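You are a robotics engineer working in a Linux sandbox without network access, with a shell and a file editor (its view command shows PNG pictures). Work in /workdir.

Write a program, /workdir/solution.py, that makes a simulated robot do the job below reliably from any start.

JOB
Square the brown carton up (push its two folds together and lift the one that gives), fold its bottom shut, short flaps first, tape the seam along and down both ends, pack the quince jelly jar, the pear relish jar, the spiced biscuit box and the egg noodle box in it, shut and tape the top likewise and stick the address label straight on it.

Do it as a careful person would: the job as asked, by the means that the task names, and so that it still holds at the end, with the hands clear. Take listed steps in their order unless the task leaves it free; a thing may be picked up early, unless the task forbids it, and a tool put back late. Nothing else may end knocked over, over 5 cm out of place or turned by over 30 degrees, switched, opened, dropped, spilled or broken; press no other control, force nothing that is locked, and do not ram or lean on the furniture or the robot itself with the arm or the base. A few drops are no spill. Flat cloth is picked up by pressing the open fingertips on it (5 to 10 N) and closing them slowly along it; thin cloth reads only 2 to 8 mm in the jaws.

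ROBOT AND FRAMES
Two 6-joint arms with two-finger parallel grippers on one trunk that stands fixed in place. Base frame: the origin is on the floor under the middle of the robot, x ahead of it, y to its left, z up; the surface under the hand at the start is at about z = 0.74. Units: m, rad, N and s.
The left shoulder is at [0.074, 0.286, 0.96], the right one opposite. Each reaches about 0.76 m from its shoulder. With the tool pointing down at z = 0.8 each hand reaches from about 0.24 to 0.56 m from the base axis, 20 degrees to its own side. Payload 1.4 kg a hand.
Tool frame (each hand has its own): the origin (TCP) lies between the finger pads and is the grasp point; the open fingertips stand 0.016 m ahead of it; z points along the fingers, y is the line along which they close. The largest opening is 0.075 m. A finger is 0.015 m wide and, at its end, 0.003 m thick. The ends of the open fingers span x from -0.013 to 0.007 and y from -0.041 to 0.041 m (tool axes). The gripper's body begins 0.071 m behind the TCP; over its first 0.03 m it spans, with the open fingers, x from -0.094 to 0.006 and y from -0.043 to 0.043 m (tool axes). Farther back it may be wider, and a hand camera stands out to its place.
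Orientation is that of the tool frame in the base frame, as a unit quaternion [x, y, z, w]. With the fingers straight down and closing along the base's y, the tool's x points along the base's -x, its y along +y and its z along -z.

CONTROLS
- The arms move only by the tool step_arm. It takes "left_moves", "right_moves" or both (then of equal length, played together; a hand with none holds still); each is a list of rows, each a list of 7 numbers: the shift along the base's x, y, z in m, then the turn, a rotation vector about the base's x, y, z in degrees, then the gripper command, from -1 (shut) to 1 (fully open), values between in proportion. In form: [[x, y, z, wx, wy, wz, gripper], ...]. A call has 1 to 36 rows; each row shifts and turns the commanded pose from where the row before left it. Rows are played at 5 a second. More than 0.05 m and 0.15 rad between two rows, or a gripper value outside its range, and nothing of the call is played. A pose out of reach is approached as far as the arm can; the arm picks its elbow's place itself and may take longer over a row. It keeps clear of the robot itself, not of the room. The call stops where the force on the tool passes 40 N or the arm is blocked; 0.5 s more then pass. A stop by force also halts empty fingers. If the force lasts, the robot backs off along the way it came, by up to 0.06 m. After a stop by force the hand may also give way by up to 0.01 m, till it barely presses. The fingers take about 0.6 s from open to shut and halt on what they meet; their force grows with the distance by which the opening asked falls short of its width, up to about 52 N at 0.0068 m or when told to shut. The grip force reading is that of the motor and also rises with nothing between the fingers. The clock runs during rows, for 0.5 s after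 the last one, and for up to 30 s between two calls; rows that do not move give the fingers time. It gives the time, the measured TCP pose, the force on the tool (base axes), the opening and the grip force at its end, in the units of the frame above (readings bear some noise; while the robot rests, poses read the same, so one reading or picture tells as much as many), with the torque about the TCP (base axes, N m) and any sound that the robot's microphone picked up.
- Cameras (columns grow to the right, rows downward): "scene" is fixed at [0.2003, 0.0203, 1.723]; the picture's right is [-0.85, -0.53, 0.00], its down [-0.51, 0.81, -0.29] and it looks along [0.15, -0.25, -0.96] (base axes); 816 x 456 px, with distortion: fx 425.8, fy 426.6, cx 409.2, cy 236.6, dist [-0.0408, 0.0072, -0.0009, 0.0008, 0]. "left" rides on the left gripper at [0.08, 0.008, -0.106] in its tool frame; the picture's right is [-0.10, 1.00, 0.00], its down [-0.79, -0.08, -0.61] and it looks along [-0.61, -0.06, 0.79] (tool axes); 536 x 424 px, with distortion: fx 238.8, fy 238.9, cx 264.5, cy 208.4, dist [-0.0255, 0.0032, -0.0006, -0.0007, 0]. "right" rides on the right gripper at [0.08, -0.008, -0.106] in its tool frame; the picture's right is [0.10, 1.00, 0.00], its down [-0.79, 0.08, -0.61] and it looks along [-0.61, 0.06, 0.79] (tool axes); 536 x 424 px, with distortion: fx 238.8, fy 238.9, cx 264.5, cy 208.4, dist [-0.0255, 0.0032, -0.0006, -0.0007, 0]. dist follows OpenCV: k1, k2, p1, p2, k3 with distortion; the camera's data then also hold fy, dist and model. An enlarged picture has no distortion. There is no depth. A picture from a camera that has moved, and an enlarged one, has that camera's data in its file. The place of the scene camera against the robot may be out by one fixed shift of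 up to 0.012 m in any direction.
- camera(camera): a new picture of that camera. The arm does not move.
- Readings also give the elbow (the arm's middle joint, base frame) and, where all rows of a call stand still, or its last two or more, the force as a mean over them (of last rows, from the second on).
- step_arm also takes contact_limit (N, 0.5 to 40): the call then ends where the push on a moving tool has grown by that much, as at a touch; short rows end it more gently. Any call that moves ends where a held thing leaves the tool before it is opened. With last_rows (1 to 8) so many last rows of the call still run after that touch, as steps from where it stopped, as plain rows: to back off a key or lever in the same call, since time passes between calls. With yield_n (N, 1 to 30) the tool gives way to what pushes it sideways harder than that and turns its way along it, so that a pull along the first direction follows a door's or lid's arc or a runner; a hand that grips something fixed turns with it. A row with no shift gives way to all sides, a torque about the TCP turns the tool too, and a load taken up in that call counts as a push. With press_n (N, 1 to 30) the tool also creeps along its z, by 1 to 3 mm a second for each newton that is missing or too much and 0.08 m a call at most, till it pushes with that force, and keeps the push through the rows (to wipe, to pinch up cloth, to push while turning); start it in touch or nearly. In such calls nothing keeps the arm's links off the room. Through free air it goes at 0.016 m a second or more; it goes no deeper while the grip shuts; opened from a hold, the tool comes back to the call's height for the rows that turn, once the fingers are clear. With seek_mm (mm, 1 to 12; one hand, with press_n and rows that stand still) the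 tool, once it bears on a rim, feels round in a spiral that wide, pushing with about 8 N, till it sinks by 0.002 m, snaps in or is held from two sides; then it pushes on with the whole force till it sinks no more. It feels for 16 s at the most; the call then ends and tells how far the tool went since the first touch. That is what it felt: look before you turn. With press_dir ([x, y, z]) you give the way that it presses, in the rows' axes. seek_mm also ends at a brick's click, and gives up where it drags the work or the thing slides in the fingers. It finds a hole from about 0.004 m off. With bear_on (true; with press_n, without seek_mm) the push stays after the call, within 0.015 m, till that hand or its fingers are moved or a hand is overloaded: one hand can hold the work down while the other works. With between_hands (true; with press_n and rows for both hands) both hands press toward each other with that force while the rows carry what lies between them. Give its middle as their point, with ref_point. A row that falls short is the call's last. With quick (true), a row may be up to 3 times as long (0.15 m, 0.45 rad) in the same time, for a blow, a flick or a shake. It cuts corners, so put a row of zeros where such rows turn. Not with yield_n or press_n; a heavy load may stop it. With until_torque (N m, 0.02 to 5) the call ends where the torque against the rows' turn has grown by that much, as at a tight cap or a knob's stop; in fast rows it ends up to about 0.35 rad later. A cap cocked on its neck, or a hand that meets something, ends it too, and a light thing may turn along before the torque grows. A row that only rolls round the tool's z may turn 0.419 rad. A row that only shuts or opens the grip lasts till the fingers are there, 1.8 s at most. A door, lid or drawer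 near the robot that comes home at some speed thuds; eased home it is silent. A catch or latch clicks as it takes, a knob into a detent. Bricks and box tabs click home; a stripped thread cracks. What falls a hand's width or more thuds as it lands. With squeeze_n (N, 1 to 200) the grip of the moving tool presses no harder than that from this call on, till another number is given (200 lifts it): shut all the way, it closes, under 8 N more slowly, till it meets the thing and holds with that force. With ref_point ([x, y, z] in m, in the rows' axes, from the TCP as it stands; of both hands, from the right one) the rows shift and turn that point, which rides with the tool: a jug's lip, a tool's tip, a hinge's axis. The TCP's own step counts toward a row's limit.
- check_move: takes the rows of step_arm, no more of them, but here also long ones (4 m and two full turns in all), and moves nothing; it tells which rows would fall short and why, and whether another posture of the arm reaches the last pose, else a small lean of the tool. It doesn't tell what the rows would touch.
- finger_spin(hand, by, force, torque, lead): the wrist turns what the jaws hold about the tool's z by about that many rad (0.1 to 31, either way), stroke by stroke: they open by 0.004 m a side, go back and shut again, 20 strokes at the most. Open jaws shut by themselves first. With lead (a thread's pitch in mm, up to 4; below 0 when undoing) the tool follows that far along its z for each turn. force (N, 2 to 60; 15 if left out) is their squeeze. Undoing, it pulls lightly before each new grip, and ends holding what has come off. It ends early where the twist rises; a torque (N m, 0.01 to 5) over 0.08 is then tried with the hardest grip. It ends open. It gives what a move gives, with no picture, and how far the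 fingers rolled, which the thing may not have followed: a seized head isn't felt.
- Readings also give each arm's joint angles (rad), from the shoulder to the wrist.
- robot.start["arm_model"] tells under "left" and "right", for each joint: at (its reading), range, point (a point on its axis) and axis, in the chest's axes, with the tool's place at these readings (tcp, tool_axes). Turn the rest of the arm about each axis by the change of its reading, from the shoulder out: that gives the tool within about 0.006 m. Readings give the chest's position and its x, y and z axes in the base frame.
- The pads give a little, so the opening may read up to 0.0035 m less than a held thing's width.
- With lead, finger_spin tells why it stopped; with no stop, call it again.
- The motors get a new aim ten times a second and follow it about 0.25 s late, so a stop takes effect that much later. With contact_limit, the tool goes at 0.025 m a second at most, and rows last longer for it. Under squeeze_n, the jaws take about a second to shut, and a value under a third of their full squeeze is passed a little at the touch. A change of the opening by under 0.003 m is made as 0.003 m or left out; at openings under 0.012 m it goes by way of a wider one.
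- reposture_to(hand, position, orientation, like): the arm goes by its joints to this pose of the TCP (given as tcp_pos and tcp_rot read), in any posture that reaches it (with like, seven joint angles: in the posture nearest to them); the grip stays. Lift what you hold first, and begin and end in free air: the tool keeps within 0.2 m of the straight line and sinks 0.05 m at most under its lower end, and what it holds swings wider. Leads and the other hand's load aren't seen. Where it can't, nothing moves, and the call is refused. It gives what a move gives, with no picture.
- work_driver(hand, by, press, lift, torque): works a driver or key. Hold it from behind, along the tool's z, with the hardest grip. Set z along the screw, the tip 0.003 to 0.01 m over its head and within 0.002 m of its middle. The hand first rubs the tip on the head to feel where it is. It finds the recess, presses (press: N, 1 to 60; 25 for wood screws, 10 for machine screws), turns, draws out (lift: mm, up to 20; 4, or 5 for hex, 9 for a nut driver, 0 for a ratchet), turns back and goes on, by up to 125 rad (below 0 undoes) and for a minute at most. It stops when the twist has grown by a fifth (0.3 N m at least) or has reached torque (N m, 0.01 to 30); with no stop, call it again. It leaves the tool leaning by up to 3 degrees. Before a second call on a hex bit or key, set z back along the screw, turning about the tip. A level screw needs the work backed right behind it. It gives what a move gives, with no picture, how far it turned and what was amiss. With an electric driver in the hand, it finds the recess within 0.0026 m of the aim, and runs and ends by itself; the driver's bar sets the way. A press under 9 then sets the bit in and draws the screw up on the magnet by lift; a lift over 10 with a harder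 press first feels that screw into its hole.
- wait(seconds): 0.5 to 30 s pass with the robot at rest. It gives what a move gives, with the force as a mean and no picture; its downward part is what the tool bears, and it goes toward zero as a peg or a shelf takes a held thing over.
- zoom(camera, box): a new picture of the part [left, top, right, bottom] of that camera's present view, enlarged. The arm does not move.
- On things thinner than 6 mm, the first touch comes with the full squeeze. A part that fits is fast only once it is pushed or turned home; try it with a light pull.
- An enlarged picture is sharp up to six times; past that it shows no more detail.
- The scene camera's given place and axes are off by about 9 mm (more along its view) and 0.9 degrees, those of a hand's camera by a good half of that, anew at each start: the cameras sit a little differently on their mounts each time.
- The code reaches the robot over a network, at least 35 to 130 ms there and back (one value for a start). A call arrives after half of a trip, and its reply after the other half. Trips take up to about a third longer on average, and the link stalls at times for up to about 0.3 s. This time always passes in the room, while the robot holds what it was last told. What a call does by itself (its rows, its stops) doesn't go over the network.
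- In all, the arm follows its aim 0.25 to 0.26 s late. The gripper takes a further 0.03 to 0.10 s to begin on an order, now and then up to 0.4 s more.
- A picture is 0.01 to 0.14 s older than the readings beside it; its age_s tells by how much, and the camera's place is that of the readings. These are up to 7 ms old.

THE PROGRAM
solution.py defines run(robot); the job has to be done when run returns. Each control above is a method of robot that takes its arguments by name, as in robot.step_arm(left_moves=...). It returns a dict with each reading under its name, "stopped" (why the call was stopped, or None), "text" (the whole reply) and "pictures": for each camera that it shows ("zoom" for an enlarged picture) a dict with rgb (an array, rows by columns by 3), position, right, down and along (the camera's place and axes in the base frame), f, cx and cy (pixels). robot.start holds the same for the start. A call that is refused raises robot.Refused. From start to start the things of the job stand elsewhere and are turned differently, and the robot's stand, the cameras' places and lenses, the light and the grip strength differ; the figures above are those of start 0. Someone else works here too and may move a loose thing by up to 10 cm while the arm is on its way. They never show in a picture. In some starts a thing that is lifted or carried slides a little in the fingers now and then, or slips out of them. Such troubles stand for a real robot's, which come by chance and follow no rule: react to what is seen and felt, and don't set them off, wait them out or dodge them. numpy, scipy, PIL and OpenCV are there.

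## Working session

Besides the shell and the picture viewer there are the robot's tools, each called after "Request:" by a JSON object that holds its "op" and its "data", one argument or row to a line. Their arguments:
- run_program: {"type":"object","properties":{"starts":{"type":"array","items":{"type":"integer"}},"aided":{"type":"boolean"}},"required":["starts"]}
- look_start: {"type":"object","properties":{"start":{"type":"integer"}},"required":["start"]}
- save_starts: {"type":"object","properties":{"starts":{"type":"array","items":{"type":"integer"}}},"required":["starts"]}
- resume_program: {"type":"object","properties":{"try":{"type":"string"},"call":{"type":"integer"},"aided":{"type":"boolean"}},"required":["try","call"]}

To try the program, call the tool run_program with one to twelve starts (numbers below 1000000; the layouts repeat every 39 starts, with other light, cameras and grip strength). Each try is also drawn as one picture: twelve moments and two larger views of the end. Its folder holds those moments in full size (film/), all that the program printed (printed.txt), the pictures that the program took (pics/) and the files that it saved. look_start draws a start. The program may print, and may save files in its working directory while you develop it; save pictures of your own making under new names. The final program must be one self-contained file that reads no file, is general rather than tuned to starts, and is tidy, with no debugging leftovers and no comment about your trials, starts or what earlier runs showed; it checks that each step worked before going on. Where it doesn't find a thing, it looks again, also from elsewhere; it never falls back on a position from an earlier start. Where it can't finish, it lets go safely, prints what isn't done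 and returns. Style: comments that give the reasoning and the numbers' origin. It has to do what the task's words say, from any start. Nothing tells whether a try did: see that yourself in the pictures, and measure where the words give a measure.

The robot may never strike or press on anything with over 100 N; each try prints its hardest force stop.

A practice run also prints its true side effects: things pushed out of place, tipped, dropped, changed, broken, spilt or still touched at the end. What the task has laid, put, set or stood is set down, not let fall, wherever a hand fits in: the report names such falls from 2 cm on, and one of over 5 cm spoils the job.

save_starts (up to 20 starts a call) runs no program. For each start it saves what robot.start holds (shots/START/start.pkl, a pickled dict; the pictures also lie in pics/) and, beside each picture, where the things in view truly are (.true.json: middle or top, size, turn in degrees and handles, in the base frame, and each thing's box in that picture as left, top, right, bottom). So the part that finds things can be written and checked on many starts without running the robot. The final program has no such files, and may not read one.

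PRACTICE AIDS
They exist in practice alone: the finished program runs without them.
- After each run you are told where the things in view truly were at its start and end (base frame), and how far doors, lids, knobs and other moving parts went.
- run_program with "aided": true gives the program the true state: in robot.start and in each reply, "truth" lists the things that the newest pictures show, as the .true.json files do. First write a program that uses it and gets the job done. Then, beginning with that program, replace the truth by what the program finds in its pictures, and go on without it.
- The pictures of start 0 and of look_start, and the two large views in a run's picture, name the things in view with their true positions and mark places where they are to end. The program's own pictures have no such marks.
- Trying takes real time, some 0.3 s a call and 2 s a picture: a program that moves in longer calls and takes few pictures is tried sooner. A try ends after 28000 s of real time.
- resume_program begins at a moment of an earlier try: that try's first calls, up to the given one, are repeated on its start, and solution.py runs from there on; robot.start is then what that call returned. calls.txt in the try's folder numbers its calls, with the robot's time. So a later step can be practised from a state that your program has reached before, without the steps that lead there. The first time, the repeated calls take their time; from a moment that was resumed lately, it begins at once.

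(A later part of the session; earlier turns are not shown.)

```bash
cd /workdir; ls; ls src exp tools; wc -l src/*.py; cat mk.sh
```

```text
__pycache__
exp
mk.sh
pics
runs
shots
solution.py
src
start0
tools
view
exp:
car0.py
e1.py
e10.py
e11.py
e12.py
e13.py
e14.py
e15.py
e16.py
e17.py
e18.py
e19.py
e2.py
e20.py
e21.py
e22.py
e23.py
e24.py
e25.py
e26.py
e27.py
e3.py
e4.py
e5.py
e6.py
e7.py
e8.py
e9.py
flap0.py
flap1.py
gun0.py
s1.py
tape0.py
turn0.py

src:
a_math.py
b_rig.py
c_calib.py
d_space.py
dev0.py
dev1.py
e_sight.py
f_things.py
g_shop.py
h_square.py
z_dev.py

tools:
ba.py
ba2.py
ba3.py
dry.py
fitbody.py
fitk.py
fk.py
geo_tape.py
gunsearch.py
lay.py
lib.py
mont.py
t1.py
t10.py
t11.py
t2.py
t3.py
t4.py
t5.py
t6.py
t7.py
t8.py
t9.py
t_cal.py
  171 src/a_math.py
  254 src/b_rig.py
  187 src/c_calib.py
  169 src/d_space.py
  164 src/dev0.py
   58 src/dev1.py
  213 src/e_sight.py
  172 src/f_things.py
  218 src/g_shop.py
  127 src/h_square.py
  138 src/z_dev.py
 1871 total
#!/bin/bash
# mk.sh exp/file.py : library + dev harness + experiment -> solution.py
cd /workdir; cat src/[a-y]_*.py src/z_dev.py "$@" > solution.py; python3 -m py_compile solution.py && echo built
```

```bash
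cd /workdir; cat src/a_math.py src/b_rig.py
```

```text
import copy
import functools
import math

import cv2
import numpy as np
from scipy.optimize import least_squares
from scipy.spatial.transform import Rotation

X, Y, Z = np.eye(3)
TABLE = 0.74
BOARD = TABLE + 0.008  # top of the two wooden boards


class Trouble(Exception):
    """A step cannot be done; the text says which."""


# ---------------------------------------------------------------- geometry

def vec(*values):
    return np.array(values, float)


def norm(v):
    return float(np.linalg.norm(v))


def unit(v):
    return np.asarray(v, float) / np.linalg.norm(v)


def cross(a, b):
    return np.array([a[1] * b[2] - a[2] * b[1], a[2] * b[0] - a[0] * b[2], a[0] * b[1] - a[1] * b[0]])


def turn(rotvec):
    return cv2.Rodrigues(np.asarray(rotvec, float))[0]


def rot(axis, degrees):
    return turn(unit(axis) * math.radians(degrees))


def rotvec(R):
    return Rotation.from_matrix(R).as_rotvec()


def cos(degrees):
    return math.cos(math.radians(degrees))


def sin(degrees):
    return math.sin(math.radians(degrees))


def heading(v):
    return math.degrees(math.atan2(v[1], v[0]))


def wrap(degrees, period=360):
    return (degrees + period / 2) % period - period / 2


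def axes(z, x=None, y=None):
    """Right-handed axes with this z, and x or y as near as can be to the given one."""
    z = unit(z)
    if x is None:
        x = cross(y, z)
    x = unit(x - z * np.dot(x, z))
    return np.column_stack([x, cross(z, x), z])


class Pose:
    """A frame: origin p and axes R. pose @ pose chains frames, pose @ points places points."""

    def __init__(self, p=(0, 0, 0), R=np.eye(3)):
        self.p, self.R = np.array(p, float), np.array(R, float)

    def __matmul__(self, other):
        if isinstance(other, Pose):
            return Pose(self.p + self.R @ other.p, self.R @ other.R)
        return self.p + np.asarray(other, float) @ self.R.T

    def __add__(self, shift):
        return Pose(self.p + shift, self.R)

    def __sub__(self, shift):
        return Pose(self.p - shift, self.R)

    def inv(self):
        return Pose(-self.p @ self.R, self.R.T)

    def toward(self, other, share):
        return Pose(self.p + share * (other.p - self.p), turn(share * rotvec(other.R @ self.R.T)) @ self.R)

    def turned(self, R, about):
        return Pose(about + R @ (self.p - about), R @ self.R)


# ---------------------------------------------------------------- arm model
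# Lengths and joint ranges are those of robot.start["arm_model"], whose third joint is fixed
# and left out here. side is +1 for the right arm and -1 for the left, its mirror image.

RANGE = np.array([[-2.583, 3.019], [-1.536, 2.059], [0.035, 3.054],
                  [-1.536, 1.536], [0.035, 3.107], [-2.059, 2.059]])
UPPER_ARM, FOREARM, WRIST = vec(0, 0, 0.264), vec(-0.06, 0, 0.245), vec(0, 0, 0.074)
HAND = vec(0.044, 0, 0.1664)  # from the fifth joint to the TCP, tool axes
TIP = vec(-0.003, 0, 0.016)  # middle of the fingers' ends, tool axes


def chain(side, q):
    """A point on each joint's axis, the axes, and the tool's pose."""
    R = turn(side * q[0] * Z)
    at = vec(0.06, -0.3 * side, 0.96)
    points, spins = [at], [side * Z]
    at = at + 0.02 * R[:, 0]
    for angle, link in zip(q[1:4], (UPPER_ARM, FOREARM, WRIST)):
        points.append(at)
        spins.append(R[:, 1])
        R = R @ turn(angle * Y)
        at = at + R @ link
    spins.append(side * R[:, 0])
    R = R @ turn(side * (q[4] - math.pi / 2) * X)
    spins.append(side * R[:, 2])
    R = R @ turn(side * q[5] * Z)
    return np.array(points + [at, at]), np.array(spins), Pose(at + R @ HAND, R)


def forward(side, q):
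    return chain(side, q)[2]


def inverse(side, pose):
    """The joint angles of a tool pose (elbow up), or None beyond the arm's length."""
    w = pose.p - pose.R @ HAND - vec(0.06, -0.3 * side, 0.96)
    azimuth = math.atan2(w[1], w[0])
    R = turn(-azimuth * Z) @ pose.R
    pitch = math.atan2(R[0, 2], R[2, 2])
    out = math.hypot(w[0], w[1]) - 0.02 - WRIST[2] * math.sin(pitch)
    up = w[2] - WRIST[2] * math.cos(pitch)
    a, b = UPPER_ARM[2], math.hypot(FOREARM[0], FOREARM[2])
    bend = (out * out + up * up - a * a - b * b) / (2 * a * b)
    if abs(bend) > 1:
        return None
    bend = math.acos(bend)
    q2 = math.atan2(out, up) - math.atan2(b * math.sin(bend), a + b * math.cos(bend))
    q3 = bend + math.atan2(-FOREARM[0], FOREARM[2])
    level = vec(math.cos(pitch), 0, -math.sin(pitch))
    return vec(side * azimuth, q2, q3, wrap(pitch - q2 - q3, 2 * math.pi),
               math.acos(min(1, max(-1, side * R[1, 2]))),
               side * math.atan2(cross(level, R[:, 0]) @ R[:, 2], level @ R[:, 0]))


def joint_torques(side, q, loads):
    """Torques at the joints of forces given as (point in tool axes, force in base axes)."""
    points, spins, tool = chain(side, q)
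    torques = np.zeros(6)
    for at, force in loads:
        torques += (spins * np.cross(tool @ at - points, force)).sum(1)
    return torques


def own_weight(side, q):
    """Torques of the arm's weight, from rough link masses (kg) at the links' middles."""
    points, spins, tool = chain(side, q)
    middles = [*(points[1:4] + points[2:5]) / 2, points[4], tool @ vec(-0.035, 0, -0.09)]
    torques = np.zeros(6)
    for last, (mass, at) in enumerate(zip((1.4, 1.0, 0.46, 0.35, 0.65), middles), 2):
        torques[:last] += (spins * np.cross(at - points, -9.81 * mass * Z)).sum(1)[:last]
    return torques


# ---------------------------------------------------------------- driving the arms
# Each joint is a spring between its aim and its reading, with dry friction. These figures
# follow from how far the readings trail the aims under known loads. Leading the aim by
# torque / stiffness makes a hand rest where it is wanted and push with a chosen force.

STIFFNESS = vec(80, 80, 80, 10, 10, 10)  # N m / rad
FRICTION = vec(0.35, 0.75, 0.55, 0.06, 0.065, 0.047)  # N m
FLEX = np.radians([0.05, 0.05, 0.08, 0.45, 0.45, 0.45])  # rad / N m, beyond what the motors read
PLAY = math.radians(0.26)  # slack of the first joint; weight takes up that of the others
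WIDEST = 0.075


class Arm:
    """One arm. Poses and joint angles are true ones unless their name says read or aim."""

    def __init__(self, name):
        self.name, self.side = name, 1 if name == "right" else -1
        self.offset = np.zeros(6)  # true minus read joint angles, found by calibrate()
        self.mount = None  # the hand camera in tool axes
        self.carried = []  # weight of what is held, as loads for joint_torques
        self.held = np.zeros((0, 4))  # its shape, as balls in tool axes
        self.lead, self.trim, self.slack = np.zeros(6), np.zeros(6), 0.0
        self.aim = self.goal = self.grip = None

    def take_reading(self, reply):
        self.read = np.delete(np.array(reply[self.name + "_joint angles"], float), 2)
        self.read_pose = Pose(reply[self.name + "_tcp_pos"],
                              Rotation.from_quat(reply[self.name + "_tcp_rot"]).as_matrix())
        self.width = reply[self.name + "_gripper_width"]

    def sag(self, q):
        weight = own_weight(self.side, q) + joint_torques(self.side, q, self.carried)
        return FLEX * weight + vec(self.slack, 0, 0, 0, 0, 0)

    @property
    def q(self):
        return self.read + self.offset + self.sag(self.read) - FLEX * self.strain()

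    @property
    def pose(self):
        return forward(self.side, self.q)

    @property
    def tip(self):
        return self.pose @ TIP

    @property
    def target(self):
        return forward(self.side, self.goal)

    def forget_aim(self):
        """After a stop the robot aims at where it stands."""
        self.aim = self.read_pose
        self.lead, self.trim, self.push = np.zeros(6), np.zeros(6), np.zeros(6)
        self.goal, self.force = self.q, None

    def room(self, q):
        """How far (rad) the nearest joint is from its end."""
        if q is None:
            return -9.0
        return min((q - self.offset - RANGE[:, 0]).min(), (RANGE[:, 1] - q + self.offset).min())

    def solve(self, pose):
        q = inverse(self.side, pose)
        if self.room(q) < -0.03:
            raise Trouble(f"the {self.name} hand cannot reach {np.round(pose.p, 2)}")
        return q

    def line(self, *poses, step=0.025, rows=1):
        """Joint angles, one set a row, along straight lines through the poses."""
        path, start = [], self.target
        for end in poses:
            count = math.ceil(max(rows, norm(end.p - start.p) / step, norm(rotvec(end.R @ start.R.T)) / (4 * step)))
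            path += [self.solve(start.toward(end, k / count)) for k in range(1, count + 1)]
            start = end
        return path

    def aim_for(self, q, push):
        """The aim that brings the joints to q while they exert the torques push."""
        moved = q - self.goal
        self.lead = np.clip(self.lead + 8 * moved, -FRICTION / STIFFNESS, FRICTION / STIFFNESS)
        self.slack = float(np.clip(self.slack - moved[0], -PLAY, PLAY))
        self.trim *= np.exp(-np.abs(moved) / 0.15)  # what held in one posture fades in the next
        self.goal, self.push = q, push
        torques = push - joint_torques(self.side, q, self.carried)
        aim = q - self.offset - self.sag(q) + torques / STIFFNESS + FLEX * push + self.lead + self.trim
        aim = np.clip(aim, RANGE[:, 0] + 0.004, RANGE[:, 1] - 0.004)
        aim[2] = max(aim[2], 0.27)  # short of the stretched elbow, where two postures meet
        return forward(self.side, aim)

    def correct(self):
        """A joint that fell short gets more of a lead; one that overshot is led back."""
        error = self.goal - self.q
        error[np.abs(error) < 0.0006] = 0
        self.trim = np.clip(self.trim + error * (error * self.lead > 0), -0.04, 0.04)
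        self.lead = np.where(error == 0, self.lead, np.sign(error) * FRICTION / STIFFNESS)

    def strain(self):
        """Torques that the joints exert on what the hand touches, from how far they trail."""
        aimed = inverse(self.side, self.aim)
        trail = np.zeros(6) if aimed is None else aimed - self.read - self.lead - self.trim
        return trail * STIFFNESS + joint_torques(self.side, self.read, self.carried)

    def felt(self, at=TIP):
        """The force that the hand exerts at a point given in tool axes."""
        points, spins, tool = chain(self.side, self.q)
        levers = np.cross(spins, tool @ at - points)
        return np.linalg.lstsq(levers / FRICTION[:, None], self.strain() / FRICTION, rcond=None)[0]


class Rig:
    """The robot: plays paths of true joint angles and takes pictures with true camera poses."""

    def __init__(self, robot):
        self.robot = robot
        self.left, self.right = self.arms = Arm("left"), Arm("right")
        for arm in self.arms:
            arm.take_reading(robot.start)
            arm.forget_aim()
            arm.grip = WIDEST
            arm.mount = arm.read_pose.inv() @ View(robot.start["pictures"][arm.name]).pose
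        self.lenses = {name: View(robot.start["pictures"][name]) for name in ("scene", "left", "right")}
        self.scene_error = Pose()

    def play(self, paths, forces=None, grips=None, **options):
        """Play {arm: path} together; False if the robot stopped on the way.

        forces maps an arm to the (point in tool axes, force) that it exerts at the path's end,
        or to a list of these, one a row. grips maps an arm to its opening (m) at the end."""
        count = max(map(len, paths.values()))
        tracks = {}
        for arm, path in paths.items():
            force, push0, grip0 = (forces or {}).get(arm), arm.push, arm.grip
            arm.grip = (grips or {}).get(arm, grip0)
            tracks[arm] = [(arm.aim, grip0)]
            for k in range(count):
                q, share = path[min(k, len(path) - 1)], (k + 1) / count
                if isinstance(force, list):
                    push = joint_torques(arm.side, q, [force[min(k, len(force) - 1)]])
                else:
                    push = (1 - share) * push0 + share * joint_torques(arm.side, q, [force] if force else [])
                tracks[arm].append((arm.aim_for(q, push), grip0 + share * (arm.grip - grip0)))
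            arm.aim, arm.force = tracks[arm][-1][0], force[-1] if isinstance(force, list) else force
        rows = {arm: [] for arm in paths}
        for k in range(count):
            steps = {arm: (t[k + 1][0].p - t[k][0].p, rotvec(t[k + 1][0].R @ t[k][0].R.T))
                     for arm, t in tracks.items()}
            # A row may be 0.05 m and 0.15 rad long at the most.
            parts = max(1 + int(max(norm(shift) / 0.048, norm(spin) / 0.145)) for shift, spin in steps.values())
            for arm, (shift, spin) in steps.items():
                grip = min(1.0, max(-1.0, 2 * tracks[arm][k + 1][1] / WIDEST - 1))
                rows[arm] += [[*(shift / parts).tolist(), *np.degrees(spin / parts).tolist(), float(grip)]] * parts
        for first in range(0, len(next(iter(rows.values()))), 36):
            moves = {arm.name + "_moves": r[first:first + 36] for arm, r in rows.items()}
            reply = self.reply = self.robot.step_arm(**moves, **options)
            for arm in self.arms:
                arm.take_reading(reply)
            if reply["stopped"] or "out of reach" in reply["text"]:
                for arm in self.arms if reply["stopped"] else paths:
                    arm.forget_aim()
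                return False
        return True

    def move(self, arm, *poses, force=None, grip=None, step=0.025, rows=1, **options):
        """Straight lines of one hand; force is exerted at the fingertips."""
        return self.play({arm: arm.line(*poses, step=step, rows=rows)},
                         None if force is None else {arm: (TIP, force)},
                         None if grip is None else {arm: grip}, **options)

    def settle(self, *arms, within=0.0012):
        """Work off what friction or a springy load has left between the goal and the hand."""
        for _ in range(3):
            off = [arm for arm in arms if norm(arm.pose.p - arm.target.p) > within]
            if not off:
                return
            for arm in off:
                arm.correct()
            self.play({arm: [arm.goal] * 2 for arm in off}, {arm: arm.force for arm in off})

    def aimed(self, view, arm):
        """The view with its camera's true pose and with the arms that may hide things in it."""
        view.pose = arm.pose @ arm.mount if arm else self.scene_error @ view.pose
        view.postures = [(each, each.q - each.offset, each.width) for each in self.arms]
        return view

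    def preview(self, arm=None):
        """A camera as it stands now, to tell what a picture would take in."""
        return self.aimed(copy.copy(self.lenses[arm.name if arm else "scene"]), arm)

    def look(self, arm=None, box=None):
        """A picture by a hand's camera or, with no arm, the scene's; enlarged if box is given."""
        name = arm.name if arm else "scene"
        if box is None:
            reply = self.robot.camera(camera=name)
        else:
            reply, name = self.robot.zoom(camera=name, box=[int(round(b)) for b in box]), "zoom"
        return self.aimed(View(reply["pictures"][name], arm), arm)


def joint_line(side, start, end, step=0.035):
    """Joint angles, one set a row, on the straight way in joint space; eased at both ends."""
    probes = [forward(side, start + (end - start) * k / 8) for k in range(9)]
    length = sum(max(norm(a.p - b.p), norm(rotvec(a.R @ b.R.T)) / 3.6) for a, b in zip(probes, probes[1:]))
    count = math.ceil(length / step) + 2
    speeds = np.minimum(1, np.minimum(np.arange(count) + 1, count - np.arange(count)) / 2.5)
    return [start + (end - start) * share for share in np.cumsum(speeds) / speeds.sum()]


# ---------------------------------------------------------------- pictures

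class View:
    """A picture with its camera's pose (x right, y down, z along) and lens."""

    def __init__(self, picture, arm=None):
        self.rgb, self.arm = np.ascontiguousarray(picture["rgb"]), arm
        U, _, W = np.linalg.svd(np.column_stack([picture["right"], picture["down"], picture["along"]]))
        self.pose = Pose(picture["position"], U @ W)
        self.f = picture["f"]
        self.K = np.array([[self.f, 0, picture["cx"]], [0, picture.get("fy", self.f), picture["cy"]], [0, 0, 1]])
        self.dist = np.array(picture.get("dist", np.zeros(5)), float)
        self.size = self.rgb.shape[1::-1]
        self.postures = []
        if arm:
            self.q = arm.q - arm.offset

    def blockers(self):
        """Balls round the arms, grown to close the gaps between them."""
        balls = np.vstack([part for arm, q, width in self.postures for part in arm_balls(arm, q + arm.offset, width)])
        balls[:, 3] += 0.006
        return balls[np.linalg.norm(balls[:, :3] - self.pose.p, axis=1) > balls[:, 3] + 0.012]

    def project(self, points):
        """Pixels of base-frame points; far outside the picture for points that it cannot show."""
        c = (np.asarray(points, float) - self.pose.p) @ self.pose.R
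        x, y = c[..., 0] / np.maximum(c[..., 2], 1e-3), c[..., 1] / np.maximum(c[..., 2], 1e-3)
        k1, k2, p1, p2, k3 = self.dist
        r2 = np.minimum(x * x + y * y, 3.0)  # the lens model holds within the field of view only
        radial = 1 + r2 * (k1 + r2 * (k2 + r2 * k3))
        xc, yc = np.clip(x, -2, 2), np.clip(y, -2, 2)
        u = x * radial + 2 * p1 * xc * yc + p2 * (r2 + 2 * xc * xc)
        v = y * radial + 2 * p2 * xc * yc + p1 * (r2 + 2 * yc * yc)
        return np.stack([self.K[0, 0] * u + self.K[0, 2], self.K[1, 1] * v + self.K[1, 2]], -1)

    def sight(self, pixels):
        """Lines of sight through pixels in the camera's axes, with z = 1."""
        flat = cv2.undistortPoints(np.asarray(pixels, float).reshape(-1, 1, 2), self.K, self.dist).reshape(-1, 2)
        return np.column_stack([flat, np.ones(len(flat))])

    def on_level(self, pixels, z):
        rays = self.sight(pixels) @ self.pose.R.T
        return self.pose.p + rays * ((z - self.pose.p[2]) / rays[:, 2])[:, None]
```

```bash
cd /workdir; cat src/d_space.py src/f_things.py
```

```text
# ---------------------------------------------------------------- keeping clear
# The arms are covered with balls (rows of x, y, z, radius) and the room with boxes.

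class Box:
    """A block, as an obstacle and as a part of what the cameras look for; paint is its colour."""

    def __init__(self, pose, size, paint=None):
        self.pose, self.half, self.paint = pose, np.asarray(size, float) / 2, paint

    def beyond(self, points):
        return np.abs(points) - self.half

    def gaps(self, balls):
        beyond = self.beyond((balls[:, :3] - self.pose.p) @ self.pose.R)
        return np.linalg.norm(np.maximum(beyond, 0), axis=1) + np.minimum(beyond.max(1), 0) - balls[:, 3]

    def corners(self):
        return self.pose @ (self.half * [[x, y, z] for x in (-1, 1) for y in (-1, 1) for z in (-1, 1)])

    def edges(self, eye, spacing):
        """Points on the edges, as shares of the half sizes, and the edges' directions."""
        points, along = [], []
        for k in range(3):
            count = int(2 * self.half[k] / spacing)
            for a, b in ((1, 1), (1, -1), (-1, 1), (-1, -1)):
                points += [np.roll([(2 * i + 1) / count - 1, a, b], k) for i in range(count)]
                along += [self.pose.R[:, k]] * count
        return np.array(points), np.array(along)

    def spans(self, eye, rays):
        """Where rays enter and leave each pair of faces, and the normals where they enter."""
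        sign = np.copysign(1, rays)
        normals = -sign[:, :, None] * np.eye(3)
        return (-sign * self.half - eye) / (rays + 1e-12), (sign * self.half - eye) / (rays + 1e-12), normals

    def cast(self, eye, rays):
        """How far unit rays go till they meet it (9 m if they do not), and its normal there."""
        enter, leave, normals = self.spans(self.pose.inv() @ eye, rays @ self.pose.R)
        depth = enter.max(1)
        return (np.where((depth < leave.min(1)) & (depth > 0), depth, 9),
                normals[np.arange(len(rays)), enter.argmax(1)] @ self.pose.R.T)


class Can(Box):
    """A cylinder about its z axis."""

    def __init__(self, pose, radius, height, paint=None):
        super().__init__(pose, (2 * radius, 2 * radius, height), paint)

    def beyond(self, points):
        return np.column_stack([np.hypot(points[:, 0], points[:, 1]), np.abs(points[:, 2])]) - self.half[1:]

    def edges(self, eye, spacing):
        eye = self.pose.inv() @ eye
        graze = math.acos(min(1, self.half[0] / math.hypot(eye[0], eye[1])))
        count = int(2 * self.half[2] / spacing)
        rims = [(a, z, 0) for z in (-1, 1) for a in np.arange(0, 2 * math.pi, spacing / self.half[0])]
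        sides = [(math.atan2(eye[1], eye[0]) + a, (2 * i + 1) / count - 1, 1)
                 for a in (-graze, graze) for i in range(count)]
        angle, z, upright = np.array(rims + sides).T
        along = np.column_stack([-np.sin(angle) * (1 - upright), np.cos(angle) * (1 - upright), upright])
        return np.column_stack([np.cos(angle), np.sin(angle), z]), along @ self.pose.R.T

    def spans(self, eye, rays):
        enter, leave, normals = super().spans(eye, rays)
        flat = (rays[:, :2] ** 2).sum(1) + 1e-12
        middle = -rays[:, :2] @ eye[:2] / flat
        square = middle ** 2 - (eye[:2] @ eye[:2] - self.half[0] ** 2) / flat
        half = np.copysign(np.sqrt(np.abs(square)), square)
        enter[:, :2], leave[:, :2] = (middle - half)[:, None], (middle + half)[:, None]
        normals[:, 0] = (eye + enter[:, :1] * rays) * (1, 1, 0) / self.half[0]
        return enter, leave, normals


TABLE_TOP = Box(Pose((0.7, 0, TABLE - 0.05)), (1.05, 3, 0.1))
CHEST = Box(Pose((0, 0, 0.85)), (0.27, 0.8, 0.14))


def string_of(start, end, radius, count):
    return np.column_stack([np.linspace(start, end, count), np.full(count, radius)])


def placed(pose, balls):
    return np.column_stack([pose @ balls[:, :3], balls[:, 3]])


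# A finger is a flat triangle, straight along x = 0.006: its z, how far it spans toward -x, and
# half its thickness. The inner face is at y = 0.
FINGER = np.vstack([string_of((0.006 - half, half, z), (half - span, half, z), half, 2 + int(span / 0.018))
                    for z, span, half in ((0.0145, 0.008, 0.0015), (0.007, 0.014, 0.002), (0, 0.02, 0.0025),
                                          (-0.01, 0.029, 0.004), (-0.02, 0.038, 0.005), (-0.03, 0.049, 0.007),
                                          (-0.042, 0.062, 0.009), (-0.063, 0.096, 0.0125))])
PALM = np.vstack([string_of((-0.082, y, -0.085), (-0.008, y, -0.085), 0.016, 5) for y in (-0.03, 0, 0.03)]
                 + [string_of((-0.044, 0, -0.11), (-0.044, 0, -0.14), 0.032, 2), [[-0.083, 0, -0.103, 0.017]],
                    string_of((0, 0, -0.125), (0.06, 0, -0.125), 0.011, 4), [[0.085, 0, -0.12, 0.021]]])


def hand_balls(width):
    finger = FINGER + (0, width / 2, 0, 0)
    return np.vstack([finger, finger * (1, -1, 1, 1), PALM])


def arm_balls(arm, q, width=None):
    """Balls round the hand, what it holds, the wrist and the forearm; and round the upper arm."""
    points, spins, tool = chain(arm.side, q)
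    hand = placed(tool, np.vstack([hand_balls(arm.grip if width is None else width), arm.held]))
    wrist = string_of(points[4] - 0.03 * spins[4], points[4] + 0.03 * spins[4], 0.036, 3)
    return (np.vstack([hand, wrist, string_of(points[3], points[2], 0.05, 6)]),
            string_of(points[1], points[2], 0.05, 6))


def ball_gap(these, those):
    return (np.linalg.norm(these[:, None, :3] - those[:, :3], axis=2) - these[:, 3:] - those[:, 3]).min()


def clearance(arm, q, boxes, others=None, width=None, touched=()):
    """The least gap between the arm and the boxes, its own upper arm and the balls others.

    The fingertips may meet the boxes touched; from there on the gap has to open like a cone."""
    balls, upper = arm_balls(arm, q, width)
    gaps = [box.gaps(balls).min() for box in boxes] + [ball_gap(balls[:-6], upper) + 0.02]
    if others is not None:
        near = others[np.linalg.norm(others[:, :3] - balls[0, :3], axis=1) < 0.6]
        gaps += [ball_gap(balls, near) - 0.01] if len(near) else []
    behind = np.ones(len(balls))
    behind[:2 * len(FINGER)] = np.tile(TIP[2] - FINGER[:, 2], 2)
    gaps += [(box.gaps(balls) * np.maximum(1, 0.07 / behind))[behind > 0.02].min() for box in touched]
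    return min(gaps)


def find_way(arm, start, end, boxes, others):
    """Joint-space corners of a free way from start to end (RRT-Connect, then shortened).

    It keeps 0.03 m off everything, less only as it nears an end that is itself closer."""
    reach = vec(0.45, 0.4, 0.35, 0.22, 0.18, 0.1 + 0.15 * bool(len(arm.held)))  # m of travel per rad
    ends = [(q, clearance(arm, q, boxes, others) - 0.003) for q in (start, end)]

    def free(q):
        wanted = min([0.03] + [gap + 0.15 * norm((q - at) * reach) for at, gap in ends])
        return clearance(arm, q, boxes, others) >= wanted

    def open_between(a, b):
        count = 1 + int(norm((b - a) * reach) / 0.015)
        return all(free(a + (b - a) * k / count) for k in sorted(range(1, count + 1), key=lambda k: -(k & -k)))

    if open_between(start, end):
        return [start, end]
    chance = np.random.default_rng(0)
    trees = [[[start]], [[end]]]
    for attempt in range(1500):
        mine, theirs = trees[attempt % 2], trees[1 - attempt % 2]
        aim = start + (end - start) * chance.random() + chance.normal(size=6) * chance.uniform(0.03, 0.2) / reach
        aim = np.clip(aim, RANGE[:, 0] + arm.offset + (0, 0, 0.4, 0, 0, 0), RANGE[:, 1] + arm.offset)
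        branch = min(mine, key=lambda b: norm((b[-1] - aim) * reach))
        new = branch[-1] + (aim - branch[-1]) * min(1, 0.12 / norm((aim - branch[-1]) * reach))
        if not open_between(branch[-1], new):
            continue
        mine.append(branch + [new])
        meeting = min(theirs, key=lambda b: norm((b[-1] - new) * reach))
        if open_between(new, meeting[-1]):
            way = (mine[-1] + meeting[::-1])[::-1 if attempt % 2 else 1]
            short = [0]
            while short[-1] < len(way) - 1:
                short.append(next((k for k in range(len(way) - 1, short[-1] + 1, -1)
                                   if open_between(way[short[-1]], way[k])), short[-1] + 1))
            return [way[k] for k in short]
    raise Trouble(f"the {arm.name} arm finds no free way")


# ---------------------------------------------------------------- the things on the table
# Sizes are measured in calibrated pictures. Each thing's frame lies under its middle.

def level(x, y, yaw, z=0.0):
    return Pose((x, y, z), rot(Z, yaw))


def moved(pose, shapes):
    copies = [copy.copy(shape) for shape in shapes]
    for shape in copies:
        shape.pose = pose @ shape.pose
    return copies


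def block(size, paint, x=0.0, y=0.0, z=0.0):
    return Box(Pose((x, y, z + size[2] / 2)), size, paint)


def can(radius, height, paint, x=0.0, y=0.0, z=0.0):
    return Can(Pose((x, y, z + height / 2)), radius, height, paint)


class Thing:
    """A rigid thing standing on a level. It looks the same after a turn by period.

    patch tells how to seek it in a colour map: paints, height, size and the patch's middle."""

    def __init__(self, name, parts, patch, floor=BOARD, period=180):
        self.name, self.parts, self.patch, self.floor, self.period = name, parts, patch, floor, period
        self.pose = None

    @property
    def shapes(self):
        return [] if self.pose is None else moved(self.pose, self.parts)

    @property
    def place(self):
        return vec(*self.pose.p[:2], heading(self.pose.R[:, 0]))

    def model(self, values):
        return moved(level(*values, self.floor), self.parts)

    def fit(self, views, guess, others=(), spread=(0.012, 0.012, 8)):
        return Fit(self.model, guess, spread, views, others, spacing=max(0.005, max(self.patch[2]) / 30))

    def seek(self, views, others=(), near=None, reach=9):
        """The best fit among the places where its colours are, or None."""
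        paints, height, size, *offset = self.patch
        yaws = np.arange(0, 180, 10) if self.period else [0]
        shares = colour_map(views, paints, self.floor + height)
        cells = np.column_stack([MAP.reshape(-1, 2), np.tile((self.floor + height / 2, 0), (shares.size, 1))])
        for shape in others:
            shares[shape.gaps(cells).reshape(shares.shape) < -0.001] = 0
        fits = []
        for x, y, yaw in patches(shares, size, yaws, near, reach):
            for turned in range(0, max(self.period, 1), 180):
                at = level(x, y, yaw + turned) @ -vec(*(offset or (0, 0)), 0)
                fits.append(self.fit(views, (*at[:2], yaw + turned), others))
        fits = [fit for fit in fits if all(shape.gaps(vec(*fit.values[:2], self.floor + height / 2, 0)[None]) > -0.002
                                           for shape in others)]
        return max(fits, key=lambda fit: fit.quality, default=None)

    def put(self, fit):
        self.pose = level(*fit.values, self.floor)


def jar():
    return Thing("a jar", [can(0.0245, 0.052, "jar"), can(0.0232, 0.0095, "lid", z=0.0585)],
                 (("jar", "red"), 0.047, (0.045, 0.045)), period=0)


def packet(name, size, paint):
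    return Thing(name, [block(size, paint)], ((paint,), size[2] - 0.011, size[:2]))


def slab(name, size):
    return Thing(name, [block(size, "tan")], (("not table",), size[2], size[:2]), floor=TABLE)


# The tape gun lies on its side; x runs along its handle toward the roller.
ROLLER = vec(0.1425, -0.052, 0.029)
HUB = (0.03, 0.01)
GUN = [block((0.12, 0.024, 0.028), "blue", -0.094, -0.0175, 0.015), can(0.0535, 0.047, "orange", *HUB, 0.005),
       can(0.036, 0.002, "blue", *HUB, 0.052), can(0.01, 0.051, "black", *ROLLER[:2], 0.003)]

# The label lies on its feeder and overhangs it toward -x.
LABEL = vec(0.114, 0.076, 0.0002)
FEEDER = [block((0.1065, 0.118, 0.073), "black", 0.031), block(LABEL, "white", z=0.0745)]

# The instruction card is a tent of two sheets, with its origin under the middle of its front edge.
CARD = [Box(Pose((0.0965 + 0.048 * side, 0, 0.1325), rot(Y, -20 * side)), (0.003, 0.44, 0.282)) for side in (-1, 1)]

# The carton: half its length and half its width between the creases, and its walls' height.
LONG, WIDE, DEEP = 0.095, 0.0675, 0.101
SHEET, FLAP = 0.0035, 0.0685
SIDES = "left", "right", "near", "far"


class Carton:
    """Its pose lies in the middle of the rim that is worked on, with x along the long walls to
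    the right and z out of that end. skew (degrees) shifts the far wall to the right. folds are
    that end's flap angles, from 0 (open) to 90 (shut); floored says that the other end is shut."""

    def __init__(self, pose, skew=0.0, floored=False):
        self.pose, self.skew, self.floored = pose, skew, floored
        self.folds = dict.fromkeys(SIDES, 0.0)

    def but(self, **changes):
        """A copy with other flap angles (by side), pose, skew or floored."""
        other = copy.copy(self)
        other.folds = {side: changes.pop(side, angle) for side, angle in self.folds.items()}
        other.__dict__.update(changes)
        return other

    @property
    def across(self):
        """The direction of the short walls in its own axes."""
        return vec(sin(self.skew), cos(self.skew), 0)

    def flap(self, side, angle=None):
        """A flap's frame: on its crease, with y out of its outer face and z along it."""
        angle = self.folds[side] if angle is None else angle
        sign = 1 if side in ("right", "far") else -1
        if side in ("left", "right"):
            # The short flaps are creased lower by the sheet's thickness, to lie under the long ones.
            middle, out = sign * LONG * X - 0.004 * Z, sign * cross(self.across, Z)
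        else:
            middle, out = sign * WIDE * self.across, sign * Y
        along, out_now = Z * cos(angle) - out * sin(angle), out * cos(angle) + Z * sin(angle)
        return self.pose @ Pose(middle + out * SHEET / 2, np.column_stack([cross(out_now, along), out_now, along]))

    def leaf(self, side, angle=None):
        width = 2 * (WIDE if side in ("left", "right") else LONG) - 0.005
        return Box(self.flap(side, angle) @ Pose(FLAP / 2 * Z), (width, SHEET, FLAP), "tan")

    @property
    def walls(self):
        """The walls with what is at the other end: open flaps or the floor."""
        shapes = []
        for side in SIDES:
            crease = self.flap(side, 0)
            width, height = (2 * WIDE, DEEP - 0.008) if side in ("left", "right") else (2 * LONG, DEEP)
            shapes.append(Box(crease @ Pose(-height / 2 * Z), (width, SHEET, height), "tan"))
            if not self.floored:
                shapes.append(Box(crease @ Pose(-(height + FLAP / 2) * Z), (width - 0.005, SHEET, FLAP), "tan"))
        if self.floored:
            shapes.append(Box(self.pose @ Pose((0.002 - DEEP) * Z), (2 * LONG + SHEET, 2 * WIDE + SHEET, 0.008), "tan"))
        return shapes

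    @property
    def shapes(self):
        return self.walls + [self.leaf(side) for side in SIDES]

    @property
    def lying(self):
        return self.pose.R[2, 2] < 0.5

    def resting(self, skew=None):
        """A copy set on the table; if it lies, another skew leaves the lower wall in its place."""
        other = self.but(skew=self.skew if skew is None else skew)
        if self.lying:
            other.pose = other.pose + (self.flap("near").p - other.flap("near").p)
        other.pose = other.pose + (TABLE - min(shape.corners()[:, 2].min() for shape in other.walls)) * Z
        return other

    def varied(self, x, y, yaw, skew, *folds):
        """A copy shifted, turned about the upright, skewed and folded by so much more."""
        pose = self.pose.turned(rot(Z, yaw), self.pose @ (-DEEP / 2 * Z)) + (x, y, 0)
        other = self.but(pose=pose, **{side: self.folds[side] + more for side, more in zip(SIDES, folds)})
        return other.resting(self.skew + skew)
```

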